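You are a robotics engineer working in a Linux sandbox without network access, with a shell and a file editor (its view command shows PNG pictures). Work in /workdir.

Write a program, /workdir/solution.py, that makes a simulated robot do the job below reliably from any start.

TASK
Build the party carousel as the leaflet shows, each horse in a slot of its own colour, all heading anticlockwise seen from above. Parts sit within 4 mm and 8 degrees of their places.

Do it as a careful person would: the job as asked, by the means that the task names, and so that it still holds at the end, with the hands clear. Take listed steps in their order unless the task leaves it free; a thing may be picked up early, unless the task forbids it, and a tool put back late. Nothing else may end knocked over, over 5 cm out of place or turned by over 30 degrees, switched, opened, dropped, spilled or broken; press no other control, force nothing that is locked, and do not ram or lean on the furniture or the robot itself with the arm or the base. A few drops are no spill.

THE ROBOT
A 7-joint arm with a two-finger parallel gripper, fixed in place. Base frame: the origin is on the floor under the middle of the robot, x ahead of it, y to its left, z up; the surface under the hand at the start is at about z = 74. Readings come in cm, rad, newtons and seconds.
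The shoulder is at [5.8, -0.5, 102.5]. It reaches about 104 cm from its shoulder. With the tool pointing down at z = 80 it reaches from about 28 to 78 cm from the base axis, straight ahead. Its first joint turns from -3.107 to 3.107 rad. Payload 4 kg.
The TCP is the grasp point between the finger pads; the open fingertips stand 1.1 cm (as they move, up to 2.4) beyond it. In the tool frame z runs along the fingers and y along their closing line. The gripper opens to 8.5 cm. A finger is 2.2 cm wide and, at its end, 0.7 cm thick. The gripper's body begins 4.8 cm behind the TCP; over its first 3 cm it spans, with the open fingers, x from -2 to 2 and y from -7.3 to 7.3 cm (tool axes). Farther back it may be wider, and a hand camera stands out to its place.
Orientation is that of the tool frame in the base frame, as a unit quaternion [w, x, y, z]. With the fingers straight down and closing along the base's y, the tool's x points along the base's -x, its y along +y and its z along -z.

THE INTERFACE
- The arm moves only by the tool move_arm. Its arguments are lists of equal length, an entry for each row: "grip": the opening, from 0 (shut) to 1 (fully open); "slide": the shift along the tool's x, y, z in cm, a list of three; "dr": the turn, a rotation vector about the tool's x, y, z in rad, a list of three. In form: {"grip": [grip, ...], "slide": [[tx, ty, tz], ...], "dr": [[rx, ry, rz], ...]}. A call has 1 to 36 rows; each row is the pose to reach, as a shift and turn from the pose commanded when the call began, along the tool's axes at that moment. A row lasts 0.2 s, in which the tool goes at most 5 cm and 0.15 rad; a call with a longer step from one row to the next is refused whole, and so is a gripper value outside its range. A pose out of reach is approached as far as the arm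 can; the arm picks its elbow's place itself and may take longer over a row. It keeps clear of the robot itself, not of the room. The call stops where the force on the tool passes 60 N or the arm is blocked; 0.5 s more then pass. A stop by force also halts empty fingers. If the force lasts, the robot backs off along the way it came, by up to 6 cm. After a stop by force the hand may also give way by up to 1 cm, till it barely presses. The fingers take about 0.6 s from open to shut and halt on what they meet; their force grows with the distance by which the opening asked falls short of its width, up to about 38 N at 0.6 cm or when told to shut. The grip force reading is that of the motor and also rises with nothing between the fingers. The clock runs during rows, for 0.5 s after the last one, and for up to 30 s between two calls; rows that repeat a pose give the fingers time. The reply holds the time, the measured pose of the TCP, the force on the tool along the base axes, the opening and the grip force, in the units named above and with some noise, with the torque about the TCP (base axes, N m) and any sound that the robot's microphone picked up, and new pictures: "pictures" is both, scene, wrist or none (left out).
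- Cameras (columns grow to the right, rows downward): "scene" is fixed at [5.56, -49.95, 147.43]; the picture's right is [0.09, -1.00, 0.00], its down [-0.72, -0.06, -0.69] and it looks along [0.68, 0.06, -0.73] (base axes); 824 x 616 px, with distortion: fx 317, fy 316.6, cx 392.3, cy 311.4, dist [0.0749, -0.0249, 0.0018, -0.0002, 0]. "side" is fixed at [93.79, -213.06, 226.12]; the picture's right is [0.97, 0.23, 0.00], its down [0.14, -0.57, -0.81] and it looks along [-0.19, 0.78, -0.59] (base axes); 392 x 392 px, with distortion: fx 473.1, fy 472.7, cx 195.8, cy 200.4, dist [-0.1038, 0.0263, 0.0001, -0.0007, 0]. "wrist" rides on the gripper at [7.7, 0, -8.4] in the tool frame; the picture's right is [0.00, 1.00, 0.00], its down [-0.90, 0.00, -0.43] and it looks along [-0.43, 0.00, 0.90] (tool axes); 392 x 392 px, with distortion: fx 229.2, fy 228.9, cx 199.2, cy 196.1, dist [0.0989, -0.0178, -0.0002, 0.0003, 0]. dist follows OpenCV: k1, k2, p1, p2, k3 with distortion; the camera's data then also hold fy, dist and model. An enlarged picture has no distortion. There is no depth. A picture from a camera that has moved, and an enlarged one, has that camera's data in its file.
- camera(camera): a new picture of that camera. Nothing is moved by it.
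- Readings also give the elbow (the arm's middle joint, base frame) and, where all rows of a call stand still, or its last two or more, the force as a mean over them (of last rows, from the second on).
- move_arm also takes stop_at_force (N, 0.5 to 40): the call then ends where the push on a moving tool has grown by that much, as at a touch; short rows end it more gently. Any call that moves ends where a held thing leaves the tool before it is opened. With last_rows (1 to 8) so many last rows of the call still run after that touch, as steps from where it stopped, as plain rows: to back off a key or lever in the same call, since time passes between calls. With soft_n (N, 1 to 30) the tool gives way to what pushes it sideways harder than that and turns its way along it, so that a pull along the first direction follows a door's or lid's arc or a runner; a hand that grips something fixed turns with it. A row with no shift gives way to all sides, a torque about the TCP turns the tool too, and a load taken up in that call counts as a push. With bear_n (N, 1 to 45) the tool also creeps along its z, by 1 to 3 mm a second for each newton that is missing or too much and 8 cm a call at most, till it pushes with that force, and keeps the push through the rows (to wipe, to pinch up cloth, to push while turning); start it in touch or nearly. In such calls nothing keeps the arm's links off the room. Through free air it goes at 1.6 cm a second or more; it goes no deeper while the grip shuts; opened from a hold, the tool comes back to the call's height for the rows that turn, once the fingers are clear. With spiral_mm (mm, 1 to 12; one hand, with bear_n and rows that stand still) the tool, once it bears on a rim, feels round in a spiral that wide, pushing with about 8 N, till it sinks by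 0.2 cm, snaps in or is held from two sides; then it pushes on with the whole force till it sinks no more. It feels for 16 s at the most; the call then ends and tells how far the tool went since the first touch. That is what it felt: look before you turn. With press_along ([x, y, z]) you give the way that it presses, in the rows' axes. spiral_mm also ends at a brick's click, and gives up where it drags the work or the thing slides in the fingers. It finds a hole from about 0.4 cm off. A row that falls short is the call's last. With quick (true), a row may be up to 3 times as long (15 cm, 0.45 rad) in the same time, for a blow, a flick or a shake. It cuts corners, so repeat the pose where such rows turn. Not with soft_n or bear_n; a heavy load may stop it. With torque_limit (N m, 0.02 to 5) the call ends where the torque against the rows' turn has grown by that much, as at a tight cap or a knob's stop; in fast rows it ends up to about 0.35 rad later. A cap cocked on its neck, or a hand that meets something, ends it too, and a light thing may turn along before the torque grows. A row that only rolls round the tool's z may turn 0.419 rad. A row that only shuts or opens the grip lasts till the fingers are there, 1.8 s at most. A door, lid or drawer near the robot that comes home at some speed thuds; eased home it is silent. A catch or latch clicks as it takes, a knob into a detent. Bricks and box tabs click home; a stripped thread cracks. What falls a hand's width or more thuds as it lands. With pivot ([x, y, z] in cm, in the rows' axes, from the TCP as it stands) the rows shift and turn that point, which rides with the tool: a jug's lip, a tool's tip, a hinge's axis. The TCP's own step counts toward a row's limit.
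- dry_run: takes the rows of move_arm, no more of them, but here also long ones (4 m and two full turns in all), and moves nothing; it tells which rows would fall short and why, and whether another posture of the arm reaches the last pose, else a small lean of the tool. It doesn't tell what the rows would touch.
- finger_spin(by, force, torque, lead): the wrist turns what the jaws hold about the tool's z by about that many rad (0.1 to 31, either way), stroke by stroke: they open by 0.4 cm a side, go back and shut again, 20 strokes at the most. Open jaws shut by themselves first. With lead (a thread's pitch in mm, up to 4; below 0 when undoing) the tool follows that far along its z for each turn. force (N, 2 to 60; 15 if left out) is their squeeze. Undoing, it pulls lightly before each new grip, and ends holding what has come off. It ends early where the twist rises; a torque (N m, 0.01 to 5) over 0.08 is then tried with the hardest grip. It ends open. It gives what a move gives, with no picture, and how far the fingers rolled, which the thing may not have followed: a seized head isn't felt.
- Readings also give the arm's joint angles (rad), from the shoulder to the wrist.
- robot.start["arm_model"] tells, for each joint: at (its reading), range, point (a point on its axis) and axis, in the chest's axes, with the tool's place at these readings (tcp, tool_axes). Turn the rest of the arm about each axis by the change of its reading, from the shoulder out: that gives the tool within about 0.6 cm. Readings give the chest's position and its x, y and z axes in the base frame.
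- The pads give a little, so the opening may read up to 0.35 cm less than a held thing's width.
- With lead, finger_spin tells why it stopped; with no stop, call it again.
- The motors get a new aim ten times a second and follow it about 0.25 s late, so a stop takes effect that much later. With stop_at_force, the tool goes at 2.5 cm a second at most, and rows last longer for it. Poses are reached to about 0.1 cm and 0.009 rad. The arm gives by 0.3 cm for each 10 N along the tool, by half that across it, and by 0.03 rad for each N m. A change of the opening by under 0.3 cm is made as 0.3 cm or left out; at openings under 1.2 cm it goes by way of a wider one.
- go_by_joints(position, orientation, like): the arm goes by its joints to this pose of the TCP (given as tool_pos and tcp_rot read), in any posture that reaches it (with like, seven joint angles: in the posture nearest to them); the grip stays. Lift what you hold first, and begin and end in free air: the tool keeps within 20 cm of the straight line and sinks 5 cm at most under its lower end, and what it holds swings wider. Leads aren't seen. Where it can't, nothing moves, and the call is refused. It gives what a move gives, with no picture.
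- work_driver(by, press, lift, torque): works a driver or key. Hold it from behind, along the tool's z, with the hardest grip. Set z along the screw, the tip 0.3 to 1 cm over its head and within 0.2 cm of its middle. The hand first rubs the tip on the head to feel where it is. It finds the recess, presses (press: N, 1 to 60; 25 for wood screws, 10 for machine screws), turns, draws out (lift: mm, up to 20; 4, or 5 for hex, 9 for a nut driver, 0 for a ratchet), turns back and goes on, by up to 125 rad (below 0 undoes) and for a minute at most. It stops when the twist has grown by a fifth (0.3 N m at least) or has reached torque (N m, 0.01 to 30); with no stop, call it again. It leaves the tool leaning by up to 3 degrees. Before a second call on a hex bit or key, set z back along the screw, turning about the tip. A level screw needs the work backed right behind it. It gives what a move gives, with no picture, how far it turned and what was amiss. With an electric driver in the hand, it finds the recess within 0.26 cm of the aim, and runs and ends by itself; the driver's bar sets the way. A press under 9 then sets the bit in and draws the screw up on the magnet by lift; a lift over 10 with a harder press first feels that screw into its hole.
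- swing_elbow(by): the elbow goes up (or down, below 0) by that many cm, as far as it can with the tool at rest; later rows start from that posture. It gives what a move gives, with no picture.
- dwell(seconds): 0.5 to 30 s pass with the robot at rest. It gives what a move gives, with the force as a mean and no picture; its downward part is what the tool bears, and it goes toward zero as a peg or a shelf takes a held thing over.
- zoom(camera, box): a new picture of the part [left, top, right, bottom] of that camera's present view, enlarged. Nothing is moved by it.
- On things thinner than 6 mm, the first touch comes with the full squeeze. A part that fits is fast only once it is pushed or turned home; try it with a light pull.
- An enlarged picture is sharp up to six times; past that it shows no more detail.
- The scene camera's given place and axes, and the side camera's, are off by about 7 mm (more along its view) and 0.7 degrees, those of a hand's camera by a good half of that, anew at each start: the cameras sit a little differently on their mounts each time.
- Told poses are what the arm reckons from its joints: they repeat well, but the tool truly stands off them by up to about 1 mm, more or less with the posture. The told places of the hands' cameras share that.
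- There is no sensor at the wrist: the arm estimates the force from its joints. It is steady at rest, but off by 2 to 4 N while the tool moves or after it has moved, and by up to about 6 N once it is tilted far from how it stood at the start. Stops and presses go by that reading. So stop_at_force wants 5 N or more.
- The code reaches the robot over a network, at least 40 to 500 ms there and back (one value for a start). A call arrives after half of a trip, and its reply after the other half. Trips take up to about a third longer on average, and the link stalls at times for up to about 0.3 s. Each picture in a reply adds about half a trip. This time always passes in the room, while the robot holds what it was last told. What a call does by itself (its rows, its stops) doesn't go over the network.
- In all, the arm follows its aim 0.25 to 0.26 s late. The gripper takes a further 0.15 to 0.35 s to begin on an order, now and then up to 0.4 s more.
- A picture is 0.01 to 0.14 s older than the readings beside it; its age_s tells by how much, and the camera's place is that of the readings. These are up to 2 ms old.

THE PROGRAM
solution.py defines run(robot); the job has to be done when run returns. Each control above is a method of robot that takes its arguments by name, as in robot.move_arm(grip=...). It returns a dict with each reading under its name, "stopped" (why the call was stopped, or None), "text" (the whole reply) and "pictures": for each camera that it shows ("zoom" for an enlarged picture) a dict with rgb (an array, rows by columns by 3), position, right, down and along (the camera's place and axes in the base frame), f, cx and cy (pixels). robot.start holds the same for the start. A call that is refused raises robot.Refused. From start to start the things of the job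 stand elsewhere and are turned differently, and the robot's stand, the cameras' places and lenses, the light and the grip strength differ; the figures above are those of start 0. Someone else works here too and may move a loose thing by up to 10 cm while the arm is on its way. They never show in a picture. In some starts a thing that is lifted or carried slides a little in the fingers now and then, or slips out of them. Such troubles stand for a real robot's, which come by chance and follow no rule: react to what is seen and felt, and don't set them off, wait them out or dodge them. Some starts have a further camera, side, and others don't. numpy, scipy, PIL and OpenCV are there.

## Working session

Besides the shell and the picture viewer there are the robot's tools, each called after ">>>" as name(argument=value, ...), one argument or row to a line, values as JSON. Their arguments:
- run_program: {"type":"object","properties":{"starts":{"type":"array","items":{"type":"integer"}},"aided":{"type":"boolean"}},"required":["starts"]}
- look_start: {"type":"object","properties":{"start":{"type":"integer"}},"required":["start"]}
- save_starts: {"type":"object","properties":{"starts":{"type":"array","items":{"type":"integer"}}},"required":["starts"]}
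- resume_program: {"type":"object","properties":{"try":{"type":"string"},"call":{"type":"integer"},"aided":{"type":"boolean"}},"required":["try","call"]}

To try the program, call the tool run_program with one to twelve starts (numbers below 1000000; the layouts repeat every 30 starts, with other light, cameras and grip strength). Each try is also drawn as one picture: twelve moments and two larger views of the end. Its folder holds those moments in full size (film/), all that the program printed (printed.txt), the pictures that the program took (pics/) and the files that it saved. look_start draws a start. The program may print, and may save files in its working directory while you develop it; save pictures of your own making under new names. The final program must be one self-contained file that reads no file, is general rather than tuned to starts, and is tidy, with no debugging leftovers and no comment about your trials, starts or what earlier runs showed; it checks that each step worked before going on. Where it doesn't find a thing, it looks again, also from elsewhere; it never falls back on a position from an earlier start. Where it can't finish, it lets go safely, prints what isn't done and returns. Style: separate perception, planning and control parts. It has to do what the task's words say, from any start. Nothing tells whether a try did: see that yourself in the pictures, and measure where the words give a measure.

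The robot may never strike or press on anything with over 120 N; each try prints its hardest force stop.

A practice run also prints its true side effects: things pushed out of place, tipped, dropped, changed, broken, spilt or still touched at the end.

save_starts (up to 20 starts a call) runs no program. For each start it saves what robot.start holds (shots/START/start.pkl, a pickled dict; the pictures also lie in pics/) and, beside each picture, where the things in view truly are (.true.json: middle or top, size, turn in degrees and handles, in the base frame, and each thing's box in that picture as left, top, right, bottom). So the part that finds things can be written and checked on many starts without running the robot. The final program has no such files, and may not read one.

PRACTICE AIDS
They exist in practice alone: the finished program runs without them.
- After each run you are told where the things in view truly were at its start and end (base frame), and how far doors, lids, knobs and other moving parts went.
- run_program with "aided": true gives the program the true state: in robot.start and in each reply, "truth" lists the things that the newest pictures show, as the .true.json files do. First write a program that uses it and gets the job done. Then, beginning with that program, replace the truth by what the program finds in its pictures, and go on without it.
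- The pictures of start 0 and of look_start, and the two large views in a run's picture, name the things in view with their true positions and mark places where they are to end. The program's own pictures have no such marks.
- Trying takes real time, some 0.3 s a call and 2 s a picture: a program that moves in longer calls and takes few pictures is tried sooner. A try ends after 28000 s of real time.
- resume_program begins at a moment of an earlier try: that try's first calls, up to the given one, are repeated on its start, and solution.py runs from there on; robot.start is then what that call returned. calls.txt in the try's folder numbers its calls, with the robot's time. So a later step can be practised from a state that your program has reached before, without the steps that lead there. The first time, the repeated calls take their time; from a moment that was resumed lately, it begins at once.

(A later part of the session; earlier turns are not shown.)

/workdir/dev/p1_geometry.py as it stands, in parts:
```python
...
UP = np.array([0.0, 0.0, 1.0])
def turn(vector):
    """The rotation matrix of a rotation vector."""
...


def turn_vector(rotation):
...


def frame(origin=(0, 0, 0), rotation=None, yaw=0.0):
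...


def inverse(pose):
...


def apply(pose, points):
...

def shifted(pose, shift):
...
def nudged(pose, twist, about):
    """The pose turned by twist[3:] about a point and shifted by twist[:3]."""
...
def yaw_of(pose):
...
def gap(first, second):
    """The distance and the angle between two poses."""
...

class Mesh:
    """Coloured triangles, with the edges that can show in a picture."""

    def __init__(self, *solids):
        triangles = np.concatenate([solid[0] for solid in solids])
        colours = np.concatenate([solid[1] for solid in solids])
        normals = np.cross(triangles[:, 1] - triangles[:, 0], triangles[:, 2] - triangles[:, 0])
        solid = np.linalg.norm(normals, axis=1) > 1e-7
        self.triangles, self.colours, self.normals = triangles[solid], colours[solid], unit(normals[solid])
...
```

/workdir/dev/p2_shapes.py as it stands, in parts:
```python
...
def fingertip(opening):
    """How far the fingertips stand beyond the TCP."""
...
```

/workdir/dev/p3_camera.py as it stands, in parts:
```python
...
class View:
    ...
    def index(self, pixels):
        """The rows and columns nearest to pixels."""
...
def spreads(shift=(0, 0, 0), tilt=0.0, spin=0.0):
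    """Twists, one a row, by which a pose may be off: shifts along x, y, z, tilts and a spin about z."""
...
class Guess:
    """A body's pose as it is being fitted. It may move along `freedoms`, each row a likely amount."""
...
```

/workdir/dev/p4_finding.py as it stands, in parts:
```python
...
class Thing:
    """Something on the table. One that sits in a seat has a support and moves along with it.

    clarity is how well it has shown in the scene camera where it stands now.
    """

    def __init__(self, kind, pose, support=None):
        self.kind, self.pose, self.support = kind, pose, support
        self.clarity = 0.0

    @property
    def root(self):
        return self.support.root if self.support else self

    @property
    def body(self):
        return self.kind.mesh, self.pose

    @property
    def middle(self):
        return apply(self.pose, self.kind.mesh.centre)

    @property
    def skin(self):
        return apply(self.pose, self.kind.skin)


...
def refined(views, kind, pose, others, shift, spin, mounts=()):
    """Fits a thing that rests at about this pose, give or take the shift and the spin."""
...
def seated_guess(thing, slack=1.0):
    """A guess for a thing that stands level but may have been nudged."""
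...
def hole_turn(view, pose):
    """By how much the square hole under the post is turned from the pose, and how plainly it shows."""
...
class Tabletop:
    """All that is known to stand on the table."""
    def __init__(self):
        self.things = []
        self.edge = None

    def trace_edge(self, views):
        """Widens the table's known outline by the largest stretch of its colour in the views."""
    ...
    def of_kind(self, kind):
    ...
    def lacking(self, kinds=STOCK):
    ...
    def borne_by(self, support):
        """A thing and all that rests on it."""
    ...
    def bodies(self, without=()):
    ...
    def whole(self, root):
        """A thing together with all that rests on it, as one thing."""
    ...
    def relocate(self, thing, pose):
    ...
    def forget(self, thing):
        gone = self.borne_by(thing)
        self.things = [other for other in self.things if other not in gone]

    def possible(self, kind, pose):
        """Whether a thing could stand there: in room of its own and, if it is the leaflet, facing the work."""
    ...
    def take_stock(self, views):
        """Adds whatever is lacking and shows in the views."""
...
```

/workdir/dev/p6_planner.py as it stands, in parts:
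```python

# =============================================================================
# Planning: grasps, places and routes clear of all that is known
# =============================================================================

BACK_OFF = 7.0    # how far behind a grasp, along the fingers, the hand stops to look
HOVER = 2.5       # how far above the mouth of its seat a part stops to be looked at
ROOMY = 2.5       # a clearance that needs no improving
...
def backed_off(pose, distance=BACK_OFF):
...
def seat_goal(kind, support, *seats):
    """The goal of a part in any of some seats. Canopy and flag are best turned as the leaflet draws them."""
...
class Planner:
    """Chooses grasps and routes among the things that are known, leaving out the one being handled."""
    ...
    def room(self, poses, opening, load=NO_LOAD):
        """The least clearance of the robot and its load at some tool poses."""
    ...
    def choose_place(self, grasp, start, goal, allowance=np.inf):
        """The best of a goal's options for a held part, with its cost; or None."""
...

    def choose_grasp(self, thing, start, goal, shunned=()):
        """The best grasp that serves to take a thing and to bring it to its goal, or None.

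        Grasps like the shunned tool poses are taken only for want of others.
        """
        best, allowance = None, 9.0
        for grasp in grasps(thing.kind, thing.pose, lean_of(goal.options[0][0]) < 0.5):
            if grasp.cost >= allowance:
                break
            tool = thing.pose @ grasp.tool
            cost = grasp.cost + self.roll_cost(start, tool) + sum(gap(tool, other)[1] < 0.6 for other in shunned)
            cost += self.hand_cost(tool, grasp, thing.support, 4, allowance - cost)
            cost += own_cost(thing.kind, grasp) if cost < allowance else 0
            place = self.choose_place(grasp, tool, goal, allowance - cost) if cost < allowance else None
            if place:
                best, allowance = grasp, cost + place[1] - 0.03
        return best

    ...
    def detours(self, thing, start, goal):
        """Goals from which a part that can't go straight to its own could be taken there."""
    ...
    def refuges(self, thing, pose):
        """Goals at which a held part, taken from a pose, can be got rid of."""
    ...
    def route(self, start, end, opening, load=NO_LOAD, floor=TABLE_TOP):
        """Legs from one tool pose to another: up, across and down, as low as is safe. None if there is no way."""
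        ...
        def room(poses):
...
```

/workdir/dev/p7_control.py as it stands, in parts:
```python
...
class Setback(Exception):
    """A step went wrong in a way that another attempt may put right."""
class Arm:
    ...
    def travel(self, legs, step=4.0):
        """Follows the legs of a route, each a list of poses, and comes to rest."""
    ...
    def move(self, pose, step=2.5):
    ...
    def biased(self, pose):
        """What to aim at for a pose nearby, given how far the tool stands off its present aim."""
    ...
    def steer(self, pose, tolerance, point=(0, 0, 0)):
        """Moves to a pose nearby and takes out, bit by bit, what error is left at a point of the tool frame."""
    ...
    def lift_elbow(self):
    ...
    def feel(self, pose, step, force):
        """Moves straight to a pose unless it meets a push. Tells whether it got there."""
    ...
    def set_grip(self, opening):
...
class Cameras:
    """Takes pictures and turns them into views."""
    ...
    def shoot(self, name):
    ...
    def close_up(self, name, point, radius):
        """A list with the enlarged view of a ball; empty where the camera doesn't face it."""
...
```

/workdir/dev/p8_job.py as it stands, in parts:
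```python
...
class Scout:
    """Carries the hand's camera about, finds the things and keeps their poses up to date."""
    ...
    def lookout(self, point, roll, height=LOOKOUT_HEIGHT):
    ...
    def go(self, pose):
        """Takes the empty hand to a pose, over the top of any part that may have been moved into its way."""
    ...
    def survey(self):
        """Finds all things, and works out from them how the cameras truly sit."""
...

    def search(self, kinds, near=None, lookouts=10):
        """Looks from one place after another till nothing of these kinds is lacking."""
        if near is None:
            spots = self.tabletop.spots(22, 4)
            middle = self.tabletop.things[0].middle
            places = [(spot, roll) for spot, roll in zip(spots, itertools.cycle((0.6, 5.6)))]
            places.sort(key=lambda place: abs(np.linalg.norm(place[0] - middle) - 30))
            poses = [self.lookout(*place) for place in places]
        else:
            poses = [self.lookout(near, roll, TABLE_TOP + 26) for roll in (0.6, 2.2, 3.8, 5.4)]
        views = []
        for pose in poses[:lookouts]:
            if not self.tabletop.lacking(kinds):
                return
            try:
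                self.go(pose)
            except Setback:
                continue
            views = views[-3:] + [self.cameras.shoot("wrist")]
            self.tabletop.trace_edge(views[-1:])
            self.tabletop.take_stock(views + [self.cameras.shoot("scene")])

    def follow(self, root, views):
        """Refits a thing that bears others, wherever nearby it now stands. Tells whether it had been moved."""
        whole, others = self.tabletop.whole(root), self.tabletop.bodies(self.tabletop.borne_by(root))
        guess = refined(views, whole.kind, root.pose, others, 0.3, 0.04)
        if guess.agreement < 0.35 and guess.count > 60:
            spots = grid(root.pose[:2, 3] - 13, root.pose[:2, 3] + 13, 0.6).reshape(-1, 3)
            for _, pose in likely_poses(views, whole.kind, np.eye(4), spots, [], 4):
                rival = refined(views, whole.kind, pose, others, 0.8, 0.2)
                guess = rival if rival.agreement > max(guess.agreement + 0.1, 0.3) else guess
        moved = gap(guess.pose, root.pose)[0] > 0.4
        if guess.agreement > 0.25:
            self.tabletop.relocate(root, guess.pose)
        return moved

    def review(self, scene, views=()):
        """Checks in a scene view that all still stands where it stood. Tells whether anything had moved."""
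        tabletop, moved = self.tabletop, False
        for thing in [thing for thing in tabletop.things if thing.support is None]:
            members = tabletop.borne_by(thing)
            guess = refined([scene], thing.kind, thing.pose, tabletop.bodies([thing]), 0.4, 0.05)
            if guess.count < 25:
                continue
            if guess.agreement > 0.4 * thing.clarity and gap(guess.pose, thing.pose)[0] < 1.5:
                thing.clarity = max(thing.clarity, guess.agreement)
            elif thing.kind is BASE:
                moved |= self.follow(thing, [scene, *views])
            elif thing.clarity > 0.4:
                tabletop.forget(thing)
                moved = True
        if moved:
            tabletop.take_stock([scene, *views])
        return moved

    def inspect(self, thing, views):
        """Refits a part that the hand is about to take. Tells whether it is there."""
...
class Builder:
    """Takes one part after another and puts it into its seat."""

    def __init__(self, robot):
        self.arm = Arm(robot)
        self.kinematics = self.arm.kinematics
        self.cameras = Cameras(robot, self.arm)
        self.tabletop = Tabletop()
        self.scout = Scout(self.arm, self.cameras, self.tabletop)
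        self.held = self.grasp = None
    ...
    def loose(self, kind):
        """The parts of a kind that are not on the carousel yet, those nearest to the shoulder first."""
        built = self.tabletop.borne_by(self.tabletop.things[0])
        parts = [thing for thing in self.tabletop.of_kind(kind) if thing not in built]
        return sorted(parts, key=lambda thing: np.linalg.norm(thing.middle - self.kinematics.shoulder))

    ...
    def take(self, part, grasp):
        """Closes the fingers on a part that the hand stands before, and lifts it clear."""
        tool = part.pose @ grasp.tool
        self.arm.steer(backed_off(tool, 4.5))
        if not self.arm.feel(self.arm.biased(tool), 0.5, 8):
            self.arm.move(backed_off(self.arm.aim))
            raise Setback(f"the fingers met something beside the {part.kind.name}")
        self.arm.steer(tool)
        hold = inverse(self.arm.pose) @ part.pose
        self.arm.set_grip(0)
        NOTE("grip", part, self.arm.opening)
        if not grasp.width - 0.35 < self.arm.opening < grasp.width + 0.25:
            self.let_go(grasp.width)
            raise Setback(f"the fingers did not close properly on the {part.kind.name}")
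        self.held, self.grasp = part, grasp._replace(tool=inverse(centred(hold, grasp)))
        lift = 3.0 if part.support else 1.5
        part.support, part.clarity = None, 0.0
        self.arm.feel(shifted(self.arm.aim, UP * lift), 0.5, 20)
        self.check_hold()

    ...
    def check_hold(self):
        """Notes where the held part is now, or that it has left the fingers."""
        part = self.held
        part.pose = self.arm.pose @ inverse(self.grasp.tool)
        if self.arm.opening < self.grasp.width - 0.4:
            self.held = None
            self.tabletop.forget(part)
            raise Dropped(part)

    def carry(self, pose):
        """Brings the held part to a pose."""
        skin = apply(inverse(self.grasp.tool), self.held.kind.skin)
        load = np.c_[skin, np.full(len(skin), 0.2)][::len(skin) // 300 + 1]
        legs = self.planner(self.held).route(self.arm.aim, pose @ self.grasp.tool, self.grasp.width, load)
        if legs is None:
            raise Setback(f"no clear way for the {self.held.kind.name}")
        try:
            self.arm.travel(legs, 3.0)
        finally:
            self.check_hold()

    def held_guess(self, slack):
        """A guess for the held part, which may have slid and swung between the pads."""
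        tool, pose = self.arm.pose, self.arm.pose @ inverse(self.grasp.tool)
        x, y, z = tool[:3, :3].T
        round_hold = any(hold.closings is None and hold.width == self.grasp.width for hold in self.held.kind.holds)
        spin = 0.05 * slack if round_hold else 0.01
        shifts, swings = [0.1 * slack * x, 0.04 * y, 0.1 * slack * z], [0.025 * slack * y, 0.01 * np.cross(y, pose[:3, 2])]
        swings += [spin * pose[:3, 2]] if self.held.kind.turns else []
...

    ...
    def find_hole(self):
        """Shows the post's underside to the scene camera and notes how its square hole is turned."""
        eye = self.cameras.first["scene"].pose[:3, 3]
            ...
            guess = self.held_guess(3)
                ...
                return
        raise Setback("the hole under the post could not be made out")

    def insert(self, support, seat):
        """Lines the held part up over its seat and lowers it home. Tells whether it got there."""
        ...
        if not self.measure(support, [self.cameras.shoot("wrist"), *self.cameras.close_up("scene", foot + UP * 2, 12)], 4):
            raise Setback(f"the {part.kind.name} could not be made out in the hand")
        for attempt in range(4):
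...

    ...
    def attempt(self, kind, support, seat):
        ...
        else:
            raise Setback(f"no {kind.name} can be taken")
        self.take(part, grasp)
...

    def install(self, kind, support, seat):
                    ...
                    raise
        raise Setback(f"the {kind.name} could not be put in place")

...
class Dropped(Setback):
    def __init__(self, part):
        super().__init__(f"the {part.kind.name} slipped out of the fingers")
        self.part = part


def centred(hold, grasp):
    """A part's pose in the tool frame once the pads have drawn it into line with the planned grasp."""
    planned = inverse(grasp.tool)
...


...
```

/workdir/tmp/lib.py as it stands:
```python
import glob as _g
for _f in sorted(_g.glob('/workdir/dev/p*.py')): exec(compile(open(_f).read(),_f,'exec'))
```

```bash
cd /workdir; python3 - <<'E'
s=open('dev/p8_job.py').read()
scout=s[:s.index('\n\n# =============================================================================\n# The job: taking parts')]
old=scout[scout.index('    def search(self'):scout.index('    def follow(self')]
new='''    def search(self, kinds, near=None, lookouts=10):
        """Looks from one place after another till nothing of these kinds is lacking."""
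        if near is None:
            spots = self.tabletop.spots(22, 4)
            middle = self.tabletop.things[0].middle
            places = [(spot, roll) for spot, roll in zip(spots, itertools.cycle((0.6, 5.6)))]
            places.sort(key=lambda place: abs(np.linalg.norm(place[0] - middle) - 30))
        else:
            places = [(near, roll, TABLE_TOP + 27) for roll in (0.6, 2.2, 3.8, 5.4)]
        views = []
        for place in places[:lookouts]:
            if not self.tabletop.lacking(kinds):
                return
            pose = self.lookout(*place)
            if Planner(self.kinematics, self.tabletop).room([pose], WIDEST) < ROOMY:
                pose = self.lookout(*place[:2])
            self.arm.grip = WIDEST
            try:
                self.go(pose)
            except Setback:
                continue
            views = views[-3:] + [self.cameras.shoot("wrist")]
            self.tabletop.trace_edge(views[-1:])
            self.tabletop.take_stock(views + [self.cameras.shoot("scene")])

    def find_lost(self):
        """Looks for what is no longer where it was: first near there, then all over the table."""
        while self.tabletop.lost:
            thing = self.tabletop.lost.pop()
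            self.search([thing.kind], thing.middle)
            self.search([thing.kind])
            NOTE("found", thing, *[other.pose for other in self.tabletop.of_kind(thing.kind)])

'''
scout=scout.replace(old,new)
scout=scout.replace('''            members = tabletop.borne_by(thing)
            guess = refined([scene]''','''            guess = refined([scene]''')
scout=scout.replace('''                tabletop.forget(thing)
                moved = True''','''                NOTE("gone", thing, guess, thing.clarity)
                tabletop.forget(thing)
                moved = True''')
scout=scout.replace('''        moved = gap(guess.pose, root.pose)[0] > 0.4
''','''        moved = gap(guess.pose, root.pose)[0] > 0.4
        NOTE("follow", root, guess, root.pose, guess.pose)
''')
scout+='''
    def confirm(self, part):
        """Has a close look at a part before the hand, and at the whole table."""
        views = [self.cameras.shoot("wrist")]
        if not self.inspect(part, views):
            self.tabletop.forget(part.support if part.support and part.support.kind is RACK else part)
        scene = self.cameras.shoot("scene")
        self.review(scene, views)
        if part not in self.tabletop.things:
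            self.tabletop.take_stock(views + [scene])
            raise Setback(f"the {part.kind.name} was not where it had been")
'''
open('dev/p8_scout.py','w').write(scout)
import os; os.remove('dev/p8_job.py')

p='dev/p4_finding.py'; s=open(p).read()
s=s.replace('''        self.things = []
        self.edge = None
''','''        self.things, self.lost = [], []
        self.edge = None
''')
s=s.replace('''        self.things = [other for other in self.things if other not in gone]
''','''        self.things = [other for other in self.things if other not in gone]
        self.lost += gone[::-1]
''')
s=s.replace('''    clarity is how well it has shown in the scene camera where it stands now.
''','''    clarity: how well it has shown in the scene camera where it stands now. shunned: the tool poses
    at which it could not be taken there.
''').replace("self.clarity = 0.0\n","self.clarity, self.shunned = 0.0, []\n")
open(p,'w').write(s)
p='dev/p6_planner.py'; s=open(p).read()
s=s.replace('''    def choose_grasp(self, thing, start, goal, shunned=()):
        """The best grasp that serves to take a thing and to bring it to its goal, or None.

        Grasps like the shunned tool poses are taken only for want of others.
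        """
''','''    def choose_grasp(self, thing, start, goal):
        """The best grasp that serves to take a thing and to bring it to its goal, or None."""
''').replace("for other in shunned)","for other in thing.shunned)")
open(p,'w').write(s)
E
cat > dev/p9_job.py <<'E'


# =============================================================================
# The job: taking parts and seating them
# =============================================================================

# Where to try a part that meets the rim of its seat: shifts along x and y, and a turn.
FEELERS = [(0, 0, 0), (0, 0, 0), (0.13, 0, 0.05), (-0.13, 0, -0.05), (0, 0.13, 0.1), (0, -0.13, -0.1)]


def centred(hold, grasp):
    """A part's pose in the tool frame once the pads have drawn it into line with the planned grasp."""
    planned = inverse(grasp.tool)
    swing = turn_vector(hold[:3, :3] @ planned[:3, :3].T)[1]
    pinch = np.array([0, 0, fingertip(grasp.hold.width) - 0.8])
    shift = (apply(hold @ grasp.tool, pinch) - pinch) * [1, 0, 1]
    return nudged(planned, np.array([*shift, 0, swing, 0]), pinch)


class Builder:
    """Takes one part after another and puts it into its seat."""

    def __init__(self, robot):
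        self.arm = Arm(robot)
        self.kinematics = self.arm.kinematics
        self.cameras = Cameras(robot, self.arm)
        self.tabletop = Tabletop()
        self.scout = Scout(self.arm, self.cameras, self.tabletop)
        self.held = self.grasp = self.origin = None

    def planner(self, handled):
        return Planner(self.kinematics, self.tabletop, handled)

    def loose(self, kind):
        """The parts of a kind that are not on the carousel yet, those nearest to the shoulder first."""
        parts = [thing for thing in self.tabletop.of_kind(kind) if thing.root.kind is not BASE]
        return sorted(parts, key=lambda thing: np.linalg.norm(thing.middle - self.kinematics.shoulder))

    def approach(self, part, goal):
        """Brings the open hand before a part and has a close look. Gives the grasp to take it by, or None."""
        grasp = None
        for looks in range(4):
            grasp = self.planner(part).choose_grasp(part, self.arm.aim, goal)
            if grasp is None:
                break
            before = backed_off(part.pose @ grasp.tool)
            self.arm.grip = grasp.opening
            if looks and close(self.arm.aim, before):
                break
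            self.scout.go(before)
            self.arm.lift_elbow()
            self.scout.confirm(part)
        return grasp

    def take(self, part, grasp):
        """Closes the fingers on a part that the hand stands before, and lifts it clear."""
        tool, width = part.pose @ grasp.tool, grasp.hold.width
        tolerance = 0.06 * (grasp.opening - width)
        part.shunned.append(tool)
        self.arm.steer(backed_off(tool, 4.5), 2 * tolerance)
        if not self.arm.feel(self.arm.biased(tool), 0.5, 8):
            self.arm.move(backed_off(self.arm.aim))
            raise Setback(f"the fingers met something beside the {part.kind.name}")
        self.arm.steer(tool, tolerance)
        hold = inverse(self.arm.pose) @ part.pose
        self.arm.set_grip(0)
        NOTE("grip", part, self.arm.opening, part.pose, tool)
        self.held, self.grasp, self.origin = part, grasp._replace(tool=inverse(centred(hold, grasp))), part.pose
        if not width - 0.35 < self.arm.opening < width + 0.25:
            self.let_go()
            raise Setback(f"the fingers did not close properly on the {part.kind.name}")
        lift = 2.0 if part.support is None else 3.0
        part.support, part.clarity, part.shunned = None, 0.0, []
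        self.arm.feel(shifted(self.arm.aim, UP * lift), 0.5, 20)
        self.check_hold()

    def fetch(self, kind, goal):
        """Gets a part of a kind into the hand, so held that it can go to its goal."""
        if not self.loose(kind):
            self.scout.search([kind])
        for part in self.loose(kind):
            grasp = self.approach(part, goal)
            if grasp:
                return self.take(part, grasp)
        for part in self.loose(kind):
            for detour in self.planner(part).detours(part, self.arm.aim, goal):
                grasp = self.approach(part, detour)
                if grasp:
                    self.take(part, grasp)
                    self.deliver(detour)
                    raise Setback(f"the {kind.name} first had to be put where it can be taken")
        raise Setback(f"no {kind.name} can be taken")

    def let_go(self):
        self.arm.set_grip(self.grasp.opening)
        self.held = None
        self.arm.move(backed_off(self.arm.aim), 1.5)

    def check_hold(self):
        """Notes where the held part is now, or that it has left the fingers."""
        part = self.held
        part.pose = self.arm.pose @ inverse(self.grasp.tool)
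        if self.arm.opening < self.grasp.hold.width - 0.4:
            NOTE("dropped", part, part.pose, self.arm.opening)
            self.held = None
            self.tabletop.forget(part)
            raise Setback(f"the {part.kind.name} slipped out of the fingers")

    def carry(self, pose):
        """Brings the held part to a pose."""
        skin = apply(inverse(self.grasp.tool), self.held.kind.skin)
        load = np.c_[skin, np.full(len(skin), 0.2)][::len(skin) // 300 + 1]
        legs = self.planner(self.held).route(self.arm.aim, pose @ self.grasp.tool, self.grasp.hold.width, load)
        if legs is None:
            raise Setback(f"no clear way for the {self.held.kind.name}")
        try:
            self.arm.travel(legs, 3.0)
        finally:
            self.check_hold()

    def held_guess(self, slack):
        """A guess for the held part, which may have slid and swung between the pads."""
        tool, pose = self.arm.pose, self.arm.pose @ inverse(self.grasp.tool)
        x, y, z = tool[:3, :3].T
        shifts = [0.1 * slack * x, 0.04 * y, 0.1 * slack * z]
        swings = [0.025 * slack * y, 0.01 * np.cross(y, pose[:3, 2])]
        if self.held.kind.turns:
            swings.append((0.01 if self.grasp.hold.closings else 0.05 * slack) * pose[:3, 2])
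        freedoms = [[*shift, 0, 0, 0] for shift in shifts] + [[0, 0, 0, *swing] for swing in swings]
        return Guess(self.held.kind.mesh, pose, freedoms, tool[:3, 3] + z)

    def measure(self, support, slack):
        """Fits the held part and what it is to go on to views that show both. Tells whether the part showed."""
        tabletop, part = self.tabletop, self.held
        self.check_hold()
        views = [self.cameras.shoot("wrist"), *self.cameras.close_up("scene", part.pose[:3, 3], 8 + slack)]
        members = tabletop.borne_by(support.root) if support else []
        held = self.held_guess(slack)
        under = [seated_guess(tabletop.whole(root), 0.5 * slack) for root in members[:1]]
        reaches = (0.8, 0.5, 0.25, 0.1, 0.04) if slack > 1 else (0.2, 0.1, 0.04)
        fit(views, [held, *under], tabletop.bodies([part, *members]), reaches, count=400)
        NOTE("measure", part, held, *under)
        if held.agreement > 0.25:
            self.grasp = self.grasp._replace(tool=inverse(held.pose) @ self.arm.pose)
            part.pose = held.pose
        for guess in under:
            if guess.agreement > 0.25:
                tabletop.relocate(support.root, guess.pose)
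            elif guess.count > 60:
                self.scout.follow(support.root, views + [self.cameras.shoot("scene")])
        return held.agreement > 0.25

    def find_hole(self):
        """Shows the post's underside to the scene camera and notes how its square hole is turned."""
        showings = self.planner(self.held).showings(self.grasp, self.arm.aim, self.cameras.first["scene"])
        for tool in itertools.islice(showings, 4):
            self.carry(tool @ inverse(self.grasp.tool))
            views = self.cameras.close_up("scene", self.held.pose[:3, 3], 5)
            guess = self.held_guess(3)
            guess = Guess(POST.mesh, guess.start, np.r_[guess.freedoms, spreads((0.5, 0.5, 0.5))], guess.about)
            fit(views, [guess], [], (1.2, 0.6, 0.25, 0.1, 0.05))
            angle, plainness = hole_turn(views[0], guess.pose)
            NOTE("hole", self.held, guess, angle * 57.3, plainness)
            if guess.agreement > 0.3 and plainness > 0.4:
                self.grasp = self.grasp._replace(tool=frame(yaw=-angle) @ self.grasp.tool)
                return
        raise Setback("the hole under the post could not be made out")

    def hover(self, goal):
        """Brings the held part over its goal and sees how it lies in the fingers. Gives the option to put it at."""
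        part = self.held
        for looks in range(4):
            choice = self.planner(part).choose_place(self.grasp, self.arm.aim, goal)
            if choice is None:
                break
            over = shifted(goal.place(choice[0]), UP * (goal.depth + HOVER))
            if looks and close(part.pose, over):
                return choice[0]
            self.carry(over)
            self.arm.lift_elbow()
            if not self.measure(goal.support, 4):
                raise Setback(f"the {part.kind.name} could not be made out in the hand")
        raise Setback(f"no room for the hand where the {part.kind.name} is to go")

    def lower(self, goal, option):
        """Lines the held part up and lowers it home, feeling for the way in where it meets a rim."""
        part = self.held
        for tries, (x, y, yaw) in enumerate(FEELERS):
            self.arm.steer(shifted(goal.place(option), UP * (goal.depth + 0.5)) @ self.grasp.tool, 0.15)
            self.measure(goal.support, 2 if tries else 1)
            place = goal.place(option) @ frame((x, y, 0), yaw=yaw * (part.kind is POST))
            over = shifted(place, UP * (goal.depth + 0.25))
            self.arm.steer(over @ self.grasp.tool, 0.04, inverse(self.grasp.tool)[:3, 3])
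            NOTE("before", part, place, self.arm.pose @ inverse(self.grasp.tool))
            self.arm.feel(shifted(self.arm.aim, -UP * (goal.depth + 0.4)), 0.2, 8)
            self.check_hold()
            NOTE("after", part, place, part.pose)
            if part.pose[2, 3] - place[2, 3] < 0.25:
                return
            self.arm.move(shifted(self.arm.aim, UP * (over[2, 3] + 0.35 - part.pose[2, 3])), 0.5)
        raise Setback(f"the {part.kind.name} does not go home")

    def deliver(self, goal):
        """Puts the held part at a goal, lets go and checks how it sits. Gives the part."""
        part, option = self.held, self.hover(goal)
        self.lower(goal, option)
        part.pose = goal.place(option)
        self.let_go()
        if not self.scout.check_placed(part, goal.support):
            raise Setback(f"the {part.kind.name} does not sit properly")
        return part

    def put_aside(self):
        """Gets rid of the held part: at a safe place, or failing that on whatever lies below it."""
        for goal in self.planner(self.held).refuges(self.held, self.origin):
            try:
                self.deliver(goal)
            except Setback:
                pass
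            if self.held is None:
                return
        part = self.held
        self.arm.feel(shifted(self.arm.aim, UP * (TABLE_TOP - 1 - part.skin[:, 2].min())), 0.5, 6)
        self.let_go()
        self.tabletop.forget(part)

    def install(self, kind, support, seat):
        """Gets a part of a kind into a seat, in several goes if need be. Gives the part."""
        goal = seat_goal(kind, support, seat)
        for _ in range(7):
            try:
                self.scout.find_lost()
                self.fetch(kind, goal)
                if kind is POST:
                    self.find_hole()
                return self.deliver(goal)
            except Setback as setback:
                print(f"Another go: {setback}.")
                if self.held:
                    self.put_aside()
        raise Setback(f"the {kind.name} could not be put in place")

    def build(self):
        self.scout.survey()
        base = self.tabletop.things[0]
        NOTE("stock", None, *[kind.name for kind in self.tabletop.lacking()])
        column = self.install(COLUMN, base, COLUMN_SEAT)
        for slot, colour in zip(SLOTS, SLOT_COLOURS):
            self.install(HORSES[colour], base, slot)
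        deck = self.install(DECK, column, DECK_SEAT)
        for ring in RINGS[::2] + RINGS[1::2]:
            self.install(JAR, deck, ring)
        post = self.install(POST, column, POST_SEAT)
        canopy = self.install(CANOPY, post, CANOPY_SEAT)
        self.install(FLAG, canopy, FLAG_SEAT)
        self.arm.move(shifted(self.arm.aim, UP * 4))


def run(robot):
    Builder(robot).build()
E
cat >> dev/p8_scout.py <<'E'

    def check_placed(self, part, support):
        """Looks whether a part that was let go sits where it was put, and notes where it is."""
        tabletop, view = self.tabletop, self.cameras.shoot("wrist")
        if support is None:
            placed_well = self.inspect(part, [view])
        else:
            root, members = support.root, tabletop.borne_by(support.root)
            freedoms = spreads((0.2, 0.2, 0.15), 0.03, 0.06 if part.kind.turns else 0)
            guess, under = Guess(*part.body, freedoms, part.pose[:3, 3]), seated_guess(tabletop.whole(root))
            fit([view], [guess, under], tabletop.bodies([part, *members]), count=400)
            place = under.pose @ inverse(root.pose) @ part.pose
            tabletop.relocate(root, under.pose)
            NOTE("seated", part, guess, under, (inverse(place) @ guess.pose))
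            distance, angle = gap(guess.pose, place)
            placed_well, part.pose = guess.agreement > 0.25, guess.pose
            if placed_well and (distance > 0.35 or angle > 0.12):
                return False
            part.pose, part.support = place @ frame(yaw=yaw_of(inverse(place) @ guess.pose)), support
        if not placed_well:
            tabletop.forget(part)
        return placed_well
E
python3 - <<'E'
p='/workdir/dev/p1_geometry.py'; s=open(p).read()
s=s.replace('''class Mesh:''','''def close(first, second):
    distance, angle = gap(first, second)
    return distance < 1.5 and angle < 0.3


class Mesh:''')
open(p,'w').write(s)
E
cat > solution.py <<'E'
import sys; sys.path.insert(0,'/workdir/tmp')
import harness
def run(robot): harness.go(robot)
E
python3 -c "
import sys; sys.path.insert(0,'tmp'); import lib" ; python3 -m pyflakes dev/p9_job.py 2>&1 | head -3
```

```text
python3.13: No module named pyflakes
```

>>> run_program(
  starts=[0,1,2,3],
  aided=true,
)

```text
start 0: the program ran to its end; ended at 695 s after 454 calls; force stops 0; side effects: none; picture: runs/013_start0/film.png
truly, at the start (base frame, cm): carousel base middle [44.0, -25.0, 75.8], turned -90.0 degrees; pink horse middle [39.5, 3.4, 79.6], turned -96.0 degrees; blue horse middle [34.2, 13.0, 79.6], turned -96.0 degrees; green horse middle [32.2, -4.9, 79.6], turned -96.0 degrees; pink horse middle [38.5, -5.6, 79.6], turned -96.0 degrees; blue horse middle [40.5, 12.3, 79.6], turned -96.0 degrees; green horse middle [33.2, 4.1, 79.6], turned -96.0 degrees; striped column middle [66.8, -40.6, 81.0], turned -111.0 degrees; carousel deck middle [41.5, -51.7, 74.9], turned -12.0 degrees; favour jar middle [66.6, 9.7, 76.1], turned -79.0 degrees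; favour jar middle [50.2, 8.2, 76.1], turned -167.0 degrees; favour jar middle [64.6, -18.3, 76.1], turned -119.0 degrees; favour jar middle [58.1, 10.2, 76.1], turned 172.0 degrees; upper post middle [67.0, -61.5, 77.4], turned -114.0 degrees; striped canopy middle [56.7, -4.8, 76.2], turned 92.0 degrees; carousel flag middle [62.1, -26.5, 77.0], turned 104.0 degrees
truly, at the end (base frame, cm): carousel base middle [44.0, -25.0, 75.8], turned -90.0 degrees; pink horse middle [44.0, -32.4, 80.4], turned 0.0 degrees; blue horse middle [37.6, -21.3, 80.4], turned -120.0 degrees; green horse middle [37.6, -28.7, 80.4], turned -60.0 degrees; pink horse middle [44.0, -17.6, 80.4], turned 180.0 degrees; blue horse middle [50.4, -28.7, 80.4], turned 60.0 degrees; green horse middle [50.4, -21.3, 80.4], turned 120.0 degrees; striped column middle [44.0, -25.0, 82.8], turned -90.0 degrees; carousel deck middle [44.0, -25.0, 86.8], turned 0.0 degrees; favour jar middle [39.4, -29.5, 88.4], turned -120.0 degrees; favour jar middle [39.5, -20.5, 88.4], turned 162.0 degrees; favour jar middle [48.5, -20.6, 88.4], turned -134.0 degrees; favour jar middle [48.4, -29.6, 88.4], turned 126.0 degrees; upper post middle [44.0, -25.0, 91.2], turned -1.0 degrees; striped canopy middle [43.9, -25.0, 94.2], turned 90.0 degrees; carousel flag middle [62.1, -26.5, 77.0], turned 104.0 degrees
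Another go: the canopy does not sit properly.
Another go: the canopy does not sit properly.
Another go: the canopy does not sit properly.
Another go: the canopy does not sit properly.
Another go: the canopy does not sit properly.
Another go: the canopy does not sit properly.
Another go: the canopy does not sit properly.
Traceback (most recent call last):
  File "/workdir/tmp/harness.py", line 31, in go
    try: (main or lib.run)(ROBOT)
         ~~~~~~~~~~~~~~~~~^^^^^^^
  File "/workdir/dev/p9_job.py", line 260, in run
    Builder(robot).build()
    ~~~~~~~~~~~~~~~~~~~~^^
  File "/workdir/dev/p9_job.py", line 254, in build
    canopy = self.install(CANOPY, post, CANOPY_SEAT)
  File "/workdir/dev/p9_job.py", line 241, in install
    raise Setback(f"the {kind.name} could not be put in place")
lib.Setback: the canopy could not be put in place

start 1: the program ran to its end; ended at 812 s after 449 calls; force stops 0; side effects: none; picture: runs/013_start1/film.png
truly, at the start (base frame, cm): carousel base middle [44.5, 10.3, 75.8], turned -91.0 degrees; pink horse middle [41.6, 39.9, 79.6], turned -92.0 degrees; blue horse middle [35.6, 49.1, 79.6], turned -92.0 degrees; green horse middle [34.9, 31.1, 79.6], turned -92.0 degrees; pink horse middle [41.3, 30.9, 79.6], turned -92.0 degrees; blue horse middle [41.9, 48.9, 79.6], turned -92.0 degrees; green horse middle [35.2, 40.1, 79.6], turned -92.0 degrees; striped column middle [64.7, -4.5, 81.0], turned 63.0 degrees; carousel deck middle [41.1, -13.8, 74.9], turned -90.0 degrees; favour jar middle [63.8, 46.9, 76.1], turned -129.0 degrees; favour jar middle [51.5, 52.5, 76.1], turned 180.0 degrees; favour jar middle [68.5, 55.2, 76.1], turned -52.0 degrees; favour jar middle [53.3, 45.9, 76.1], turned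 127.0 degrees; upper post middle [65.8, -29.5, 77.4], turned 146.0 degrees; striped canopy middle [60.6, 31.0, 76.2], turned -98.0 degrees; carousel flag middle [63.6, -19.8, 77.0], turned 112.0 degrees
truly, at the end (base frame, cm): carousel base middle [44.5, 10.3, 75.8], turned -91.0 degrees; pink horse middle [44.3, 2.9, 80.4], turned -2.0 degrees; blue horse middle [37.9, 14.3, 80.4], turned -121.0 degrees; green horse middle [38.0, 6.7, 80.4], turned -62.0 degrees; blue horse middle [50.9, 6.5, 80.4], turned 59.0 degrees; striped column middle [44.5, 10.3, 82.8], turned 88.0 degrees; carousel deck middle [44.6, 10.3, 86.8], turned -92.0 degrees; favour jar middle [40.0, 5.9, 88.4], turned -132.0 degrees; favour jar middle [49.0, 5.7, 88.4], turned 133.0 degrees; favour jar middle [49.2, 14.6, 88.4], turned -24.0 degrees; favour jar middle [40.3, 14.9, 88.4], turned 112.0 degrees; upper post middle [44.5, 10.2, 91.2], turned -92.0 degrees; striped canopy middle [44.5, 10.3, 94.2], turned -92.0 degrees; carousel flag middle [63.6, -19.8, 77.0], turned 112.0 degrees; column holder middle [57.5, -9.0, 75.1], turned -90.0 degrees; horse holder middle [38.4, 40.0, 75.2], turned -92.0 degrees
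Another go: the canopy does not sit properly.
Another go: the canopy does not sit properly.
Another go: the canopy does not sit properly.
Another go: the canopy does not sit properly.
Another go: the canopy does not sit properly.
Another go: the canopy does not sit properly.
Another go: the canopy does not sit properly.
Traceback (most recent call last):
  File "/workdir/tmp/harness.py", line 31, in go
    try: (main or lib.run)(ROBOT)
         ~~~~~~~~~~~~~~~~~^^^^^^^
  File "/workdir/dev/p9_job.py", line 260, in run
    Builder(robot).build()
    ~~~~~~~~~~~~~~~~~~~~^^
  File "/workdir/dev/p9_job.py", line 254, in build
    canopy = self.install(CANOPY, post, CANOPY_SEAT)
  File "/workdir/dev/p9_job.py", line 241, in install
    raise Setback(f"the {kind.name} could not be put in place")
lib.Setback: the canopy could not be put in place

start 2: the program ran to its end; ended at 661 s after 419 calls; force stops 0; side effects: none; picture: runs/013_start2/film.png
truly, at the start (base frame, cm): carousel base middle [44.0, 10.0, 75.8], turned -90.0 degrees; pink horse middle [39.5, 36.7, 79.6], turned -90.0 degrees; blue horse middle [33.2, 45.7, 79.6], turned -90.0 degrees; green horse middle [33.1, 27.7, 79.6], turned -90.0 degrees; pink horse middle [39.5, 27.7, 79.6], turned -90.0 degrees; blue horse middle [39.6, 45.7, 79.6], turned -90.0 degrees; green horse middle [33.1, 36.7, 79.6], turned -90.0 degrees; striped column middle [62.0, 5.6, 81.0], turned -52.0 degrees; carousel deck middle [40.7, -14.4, 74.9], turned -89.0 degrees; favour jar middle [47.5, 48.8, 76.1], turned -21.0 degrees; favour jar middle [64.4, 33.7, 76.1], turned -76.0 degrees; favour jar middle [42.5, 57.8, 76.1], turned 110.0 degrees; favour jar middle [61.7, 46.1, 76.1], turned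 -168.0 degrees; upper post middle [58.4, -32.4, 77.4], turned 121.0 degrees; striped canopy middle [53.9, 30.4, 76.2], turned -91.0 degrees; carousel flag middle [73.2, -5.7, 77.0], turned 75.0 degrees
truly, at the end (base frame, cm): carousel base middle [44.0, 10.0, 75.8], turned -90.0 degrees; pink horse middle [44.0, 2.6, 80.4], turned -1.0 degrees; blue horse middle [37.6, 13.7, 80.4], turned -121.0 degrees; green horse middle [37.6, 6.3, 80.4], turned -60.0 degrees; pink horse middle [44.0, 17.4, 80.4], turned 179.0 degrees; blue horse middle [50.4, 6.3, 80.4], turned 60.0 degrees; green horse middle [50.1, 13.6, 80.4], turned 120.0 degrees; striped column middle [44.0, 10.0, 82.8], turned 1.0 degrees; carousel deck middle [44.0, 10.0, 86.8], turned -89.0 degrees; favour jar middle [48.3, 14.6, 88.4], turned -47.0 degrees; favour jar middle [39.6, 5.5, 88.4], turned -88.0 degrees; favour jar middle [39.4, 14.4, 88.4], turned 83.0 degrees; favour jar middle [48.5, 5.5, 88.4], turned 161.0 degrees; upper post middle [44.0, 10.0, 91.2], turned 91.0 degrees; striped canopy middle [44.0, 10.1, 94.2], turned -91.0 degrees; carousel flag middle [73.2, -5.7, 77.0], turned 75.0 degrees
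Another go: the canopy does not sit properly.
Another go: the canopy does not sit properly.
Another go: the canopy does not sit properly.
Another go: the canopy does not sit properly.
Another go: the canopy does not sit properly.
Another go: the canopy does not sit properly.
Another go: the canopy does not sit properly.
Traceback (most recent call last):
  File "/workdir/tmp/harness.py", line 31, in go
    try: (main or lib.run)(ROBOT)
         ~~~~~~~~~~~~~~~~~^^^^^^^
  File "/workdir/dev/p9_job.py", line 260, in run
    Builder(robot).build()
    ~~~~~~~~~~~~~~~~~~~~^^
  File "/workdir/dev/p9_job.py", line 254, in build
    canopy = self.install(CANOPY, post, CANOPY_SEAT)
  File "/workdir/dev/p9_job.py", line 241, in install
    raise Setback(f"the {kind.name} could not be put in place")
lib.Setback: the canopy could not be put in place

start 3: the program ran to its end; ended at 694 s after 428 calls; force stops 0; side effects: none; picture: runs/013_start3/film.png
truly, at the start (base frame, cm): carousel base middle [41.5, -15.8, 75.8], turned 90.0 degrees; pink horse middle [38.9, 9.8, 79.6], turned -93.0 degrees; blue horse middle [33.0, 19.1, 79.6], turned -93.0 degrees; green horse middle [32.1, 1.1, 79.6], turned -93.0 degrees; pink horse middle [38.5, 0.8, 79.6], turned -93.0 degrees; blue horse middle [39.4, 18.8, 79.6], turned -93.0 degrees; green horse middle [32.6, 10.1, 79.6], turned -93.0 degrees; striped column middle [63.6, -20.1, 81.0], turned -170.0 degrees; carousel deck middle [47.3, -54.8, 74.9], turned -178.0 degrees; favour jar middle [65.8, 12.5, 76.1], turned 42.0 degrees; favour jar middle [37.6, 28.1, 76.1], turned 122.0 degrees; favour jar middle [58.9, -6.7, 76.1], turned -170.0 degrees; favour jar middle [53.6, 18.6, 76.1], turned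 -107.0 degrees; upper post middle [74.4, -38.7, 77.4], turned 43.0 degrees; striped canopy middle [54.3, 4.0, 76.2], turned -89.0 degrees; carousel flag middle [66.9, -35.6, 77.0], turned 8.0 degrees
truly, at the end (base frame, cm): carousel base middle [41.5, -15.8, 75.8], turned 90.0 degrees; pink horse middle [41.5, -23.2, 80.4], turned 0.0 degrees; blue horse middle [35.1, -12.1, 80.4], turned -120.0 degrees; green horse middle [35.1, -19.5, 80.4], turned -60.0 degrees; pink horse middle [41.5, -8.4, 80.4], turned 180.0 degrees; blue horse middle [48.0, -19.4, 80.4], turned 60.0 degrees; green horse middle [47.9, -12.1, 80.4], turned 120.0 degrees; striped column middle [41.5, -15.8, 82.8], turned 180.0 degrees; carousel deck middle [41.5, -15.8, 86.8], turned -90.0 degrees; favour jar middle [37.0, -11.3, 88.4], turned 12.0 degrees; favour jar middle [37.0, -20.2, 88.4], turned 47.0 degrees; favour jar middle [46.0, -20.3, 88.4], turned 176.0 degrees; favour jar middle [46.2, -11.2, 88.4], turned -137.0 degrees; upper post middle [41.5, -15.7, 91.2], turned 90.0 degrees; striped canopy middle [41.5, -15.7, 94.2], turned -91.0 degrees; carousel flag middle [66.9, -35.6, 77.0], turned 8.0 degrees
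Another go: the canopy does not sit properly.
Another go: the canopy does not sit properly.
Another go: the canopy does not sit properly.
Another go: the canopy does not sit properly.
Another go: the canopy does not sit properly.
Another go: the canopy does not sit properly.
Another go: the canopy does not sit properly.
Traceback (most recent call last):
  File "/workdir/tmp/harness.py", line 31, in go
    try: (main or lib.run)(ROBOT)
         ~~~~~~~~~~~~~~~~~^^^^^^^
  File "/workdir/dev/p9_job.py", line 260, in run
    Builder(robot).build()
    ~~~~~~~~~~~~~~~~~~~~^^
  File "/workdir/dev/p9_job.py", line 254, in build
    canopy = self.install(CANOPY, post, CANOPY_SEAT)
  File "/workdir/dev/p9_job.py", line 241, in install
    raise Setback(f"the {kind.name} could not be put in place")
lib.Setback: the canopy could not be put in place
```

```bash
cd /workdir; for s in 0 1; do grep -n -E "post|canopy" runs/013_start$s/notes.txt | cut -c1-230 | head -19; done; grep -h -c before runs/013_start*/notes.txt; grep -h -E "STOP|gone|follow|found|stock" runs/013_start*/notes.txt | cut -c1-200
```

```text
89:#286 t469 c33 inspect post <0.66 n196 [-0.05 -0.39  0.    0.    0.    0.  ]>
91:#290 t477 c34 grip post 3.60 [ 66.92 -61.5   74.  ][0. 0. 0.] [ 66.66 -61.24  78.78][151.2 -62.6  40.5]
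92:#293 t486 c35 hole post <0.95 n177 [ 0.27  0.13 -0.36  0.34 -0.14  0.55]> -24.21 0.56
93:#296 t492 c35 measure post <0.68 n273 [-0.01  0.06 -0.05  0.33  0.55 -0.  ]> <0.58 n167 [-0.04  0.01 -0.01  0.    0.    0.14]>
94:#299 t494 c36 measure post <0.67 n292 [-0.02 -0.   -0.03 -0.17  0.41 -0.01]> <0.57 n169 [ 0.01 -0.   -0.01  0.    0.   -0.05]>
95:#304 t499 c36 before post [ 43.9  -24.95  87.74][ 0.   0.  90.5] [ 43.91 -24.89  90.15][-0.   0.1 90.3]
96:#305 t503 c36 after post [ 43.9  -24.95  87.74][ 0.   0.  90.5] [ 43.89 -24.94  87.73][ 0.1  0.1 90.4]
97:#308 t507 c36 seated post <0.79 n198 [0.06 0.01 0.11 0.1  0.18 0.  ]> <0.52 n111 [ 0.06  0.    0.01  0.    0.   -0.22]> [ 0.01 -0.01  0.1 ][ 0.2 -0.1  0.2]
99:#313 t520 c38 inspect canopy <0.93 n248 [ 0.17 -0.06  0.    0.    0.   -0.01]>
100:#317 t527 c38 grip canopy 3.20 [56.66 -4.76 74.01][0.  0.  1.9] [56.66 -4.76 79.49][  49.4 -173.1   -0. ]
101:#321 t534 c39 measure canopy <0.84 n487 [ 0.03  0.04 -0.04  0.33  0.38  0.09]> <0.60 n106 [-0.08 -0.03 -0.    0.    0.    0.09]>
102:#324 t536 c39 measure canopy <0.83 n490 [-0.02  0.02 -0.04  0.01  0.04  0.06]> <0.62 n79 [ 0.   -0.02  0.    0.    0.    0.09]>
103:#329 t542 c39 before canopy [ 43.87 -25.    93.25][0.  0.  0.4] [ 43.85 -25.02  94.91][-0.2  0.2  0.2]
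104:#330 t545 c39 after canopy [ 43.87 -25.    93.25][0.  0.  0.4] [ 43.83 -25.04  93.13][-0.2  0.2  0.2]
105:#333 t549 c40 seated canopy <0.71 n309 [-0.15 -0.07 -0.81 -0.36  0.51  0.09]> <0.60 n40 [-0.01 -0.02  0.    0.    0.   -0.3 ]> [-0.14 -0.05 -0.81][-0.4  0.5  0.4]
106:#333 t549 c40 PRINT  Another go: the canopy does not sit properly.
107:#335 t550 c40 inspect canopy <0.71 n233 [-0.01 -0.03 -0.    0.    0.   -0.02]>
108:#339 t557 c40 grip canopy 3.20 [ 43.72 -25.1   92.45][-0.4  0.5  0.5] [ 43.77 -25.07  97.93][  47.1 -173.1    0.3]
109:#343 t560 c41 measure canopy <0.88 n497 [ 0.1   0.07 -0.46  0.68 -0.2   0.12]> <0.60 n99 [ 0.03  0.04 -0.    0.    0.    0.21]>
87:#283 t546 c34 inspect post <0.89 n198 [ 0.15 -0.06 -0.    0.    0.    0.  ]>
88:#287 t555 c34 grip post 3.51 [ 65.85 -29.44  74.  ][0. 0. 0.] [ 65.85 -29.44  78.54][180.  -0.   0.]
89:#290 t564 c35 hole post <0.97 n176 [ 0.1   0.29 -0.25  0.34 -0.15 -0.2 ]> -34.04 0.56
90:#293 t570 c35 measure post <0.45 n302 [ 0.05  0.01  0.02  0.07 -0.01  0.  ]> <0.66 n172 [ 0.02 -0.06  0.02  0.    0.   -0.15]>
91:#296 t573 c36 measure post <0.51 n279 [ 0.02  0.04  0.02  0.06 -0.23 -0.  ]> <0.63 n181 [0.01 0.   0.   0.   0.   0.05]>
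92:#301 t580 c36 before post [44.6  10.34 87.74][ 0.   0.  88.3] [44.61 10.38 90.15][ 0.1  0.1 88.2]
93:#302 t584 c36 after post [44.6  10.34 87.74][ 0.   0.  88.3] [44.62 10.35 87.76][-0.  -0.  88.2]
94:#305 t589 c36 seated post <0.89 n161 [-0.03 -0.05  0.03  0.04 -0.36  0.  ]> <0.63 n93 [ 0.   -0.04  0.    0.    0.    0.08]> [-0.01  0.04  0.03][-0.4 -0.1 -0.1]
95:#307 t594 c36 inspect canopy <0.92 n246 [-0.09  0.07  0.    0.    0.   -0.12]>
96:#311 t602 c36 grip canopy 3.08 [60.63 31.02 74.01][ 0.   0.  36.7] [60.63 31.02 79.49][ 80.8 160.9   0. ]
97:#315 t610 c37 measure canopy <0.89 n523 [ 0.05 -0.03 -0.04 -0.01  0.03  0.36]> <0.56 n113 [-0.01  0.03  0.    0.    0.   -0.  ]>
98:#318 t613 c37 measure canopy <0.89 n515 [ 0.01  0.04  0.04  0.06 -0.01  0.04]> <0.69 n106 [0.04 0.01 0.01 0.   0.   0.12]>
99:#323 t620 c37 before canopy [44.63 10.34 93.26][ 0.   0.  43.4] [44.69 10.35 94.86][ 0.   0.  43.4]
100:#324 t624 c37 after canopy [44.63 10.34 93.26][ 0.   0.  43.4] [44.66 10.37 93.09][-0.   0.1 43.4]
101:#327 t628 c38 seated canopy <0.73 n311 [-0.25  0.13 -0.75  0.67  0.35  0.07]> <0.52 n36 [-0.03 -0.    0.    0.    0.   -0.18]> [-0.07  0.25 -0.75][ 0.7 -0.2  0.3]
102:#327 t628 c38 PRINT  Another go: the canopy does not sit properly.
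103:#329 t630 c38 inspect canopy <0.70 n233 [ 0.    0.02 -0.    0.    0.   -0.09]>
104:#333 t638 c38 grip canopy 3.21 [44.38 10.49 92.51][ 0.8  0.1 43.4] [44.41 10.43 97.99][ -91.8 -154.1   -0.6]
105:#337 t642 c39 measure canopy <0.89 n540 [ 0.1  -0.17 -0.54 -0.8  -0.31  0.42]> <0.60 n113 [-0.02 -0.02  0.01  0.    0.    0.09]>
20
20
20
20
#17 t59 c16 follow base <0.82 n196 [ 0.15  0.05 -0.01  0.    0.   -0.09]> [ 43.91 -24.94  74.01][ 0.   0.  90.4] [ 44.06 -24.9   74.01][ 0.   0.  90.3]
#17 t59 c16 stock 
#178 t298 c23 gone leaflet <0.00 n93 [ 0.02 -0.09 -0.    0.    0.    0.03]> 0.81
#200 t333 c26 found leaflet [79.77 -1.13 74.  ][ 0.   0.  -3.4]
#287 t469 c33 gone leaflet <0.06 n109 [ 0.07  0.14  0.    0.    0.   -0.19]> 0.65
#311 t515 c38 found leaflet [79.77 -0.92 74.  ][ 0.   0.  -3.3]
#20 t68 c17 follow base <0.83 n197 [-0.03  0.05 -0.01  0.    0.    0.01]> [44.57 10.32 74.01][ 0.   0.  88.6] [44.54 10.38 74.01][ 0.   0.  88.6]
#20 t68 c18 stock 
#17 t61 c18 follow base <0.65 n202 [ 0.02  0.06 -0.01  0.    0.    0.03]> [44.15 10.13 74.02][ 0.  0. 90.] [44.17 10.19 74.01][ 0.  0. 90.]
#17 t61 c18 stock 
#20 t63 c15 follow base <0.85 n193 [ 0.02 -0.06 -0.    0.    0.   -0.11]> [ 41.56 -15.7   74.01][ 0.   0.  90.5] [ 41.58 -15.75  74.  ][ 0.   0.  90.4]
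#20 t63 c15 stock 
```

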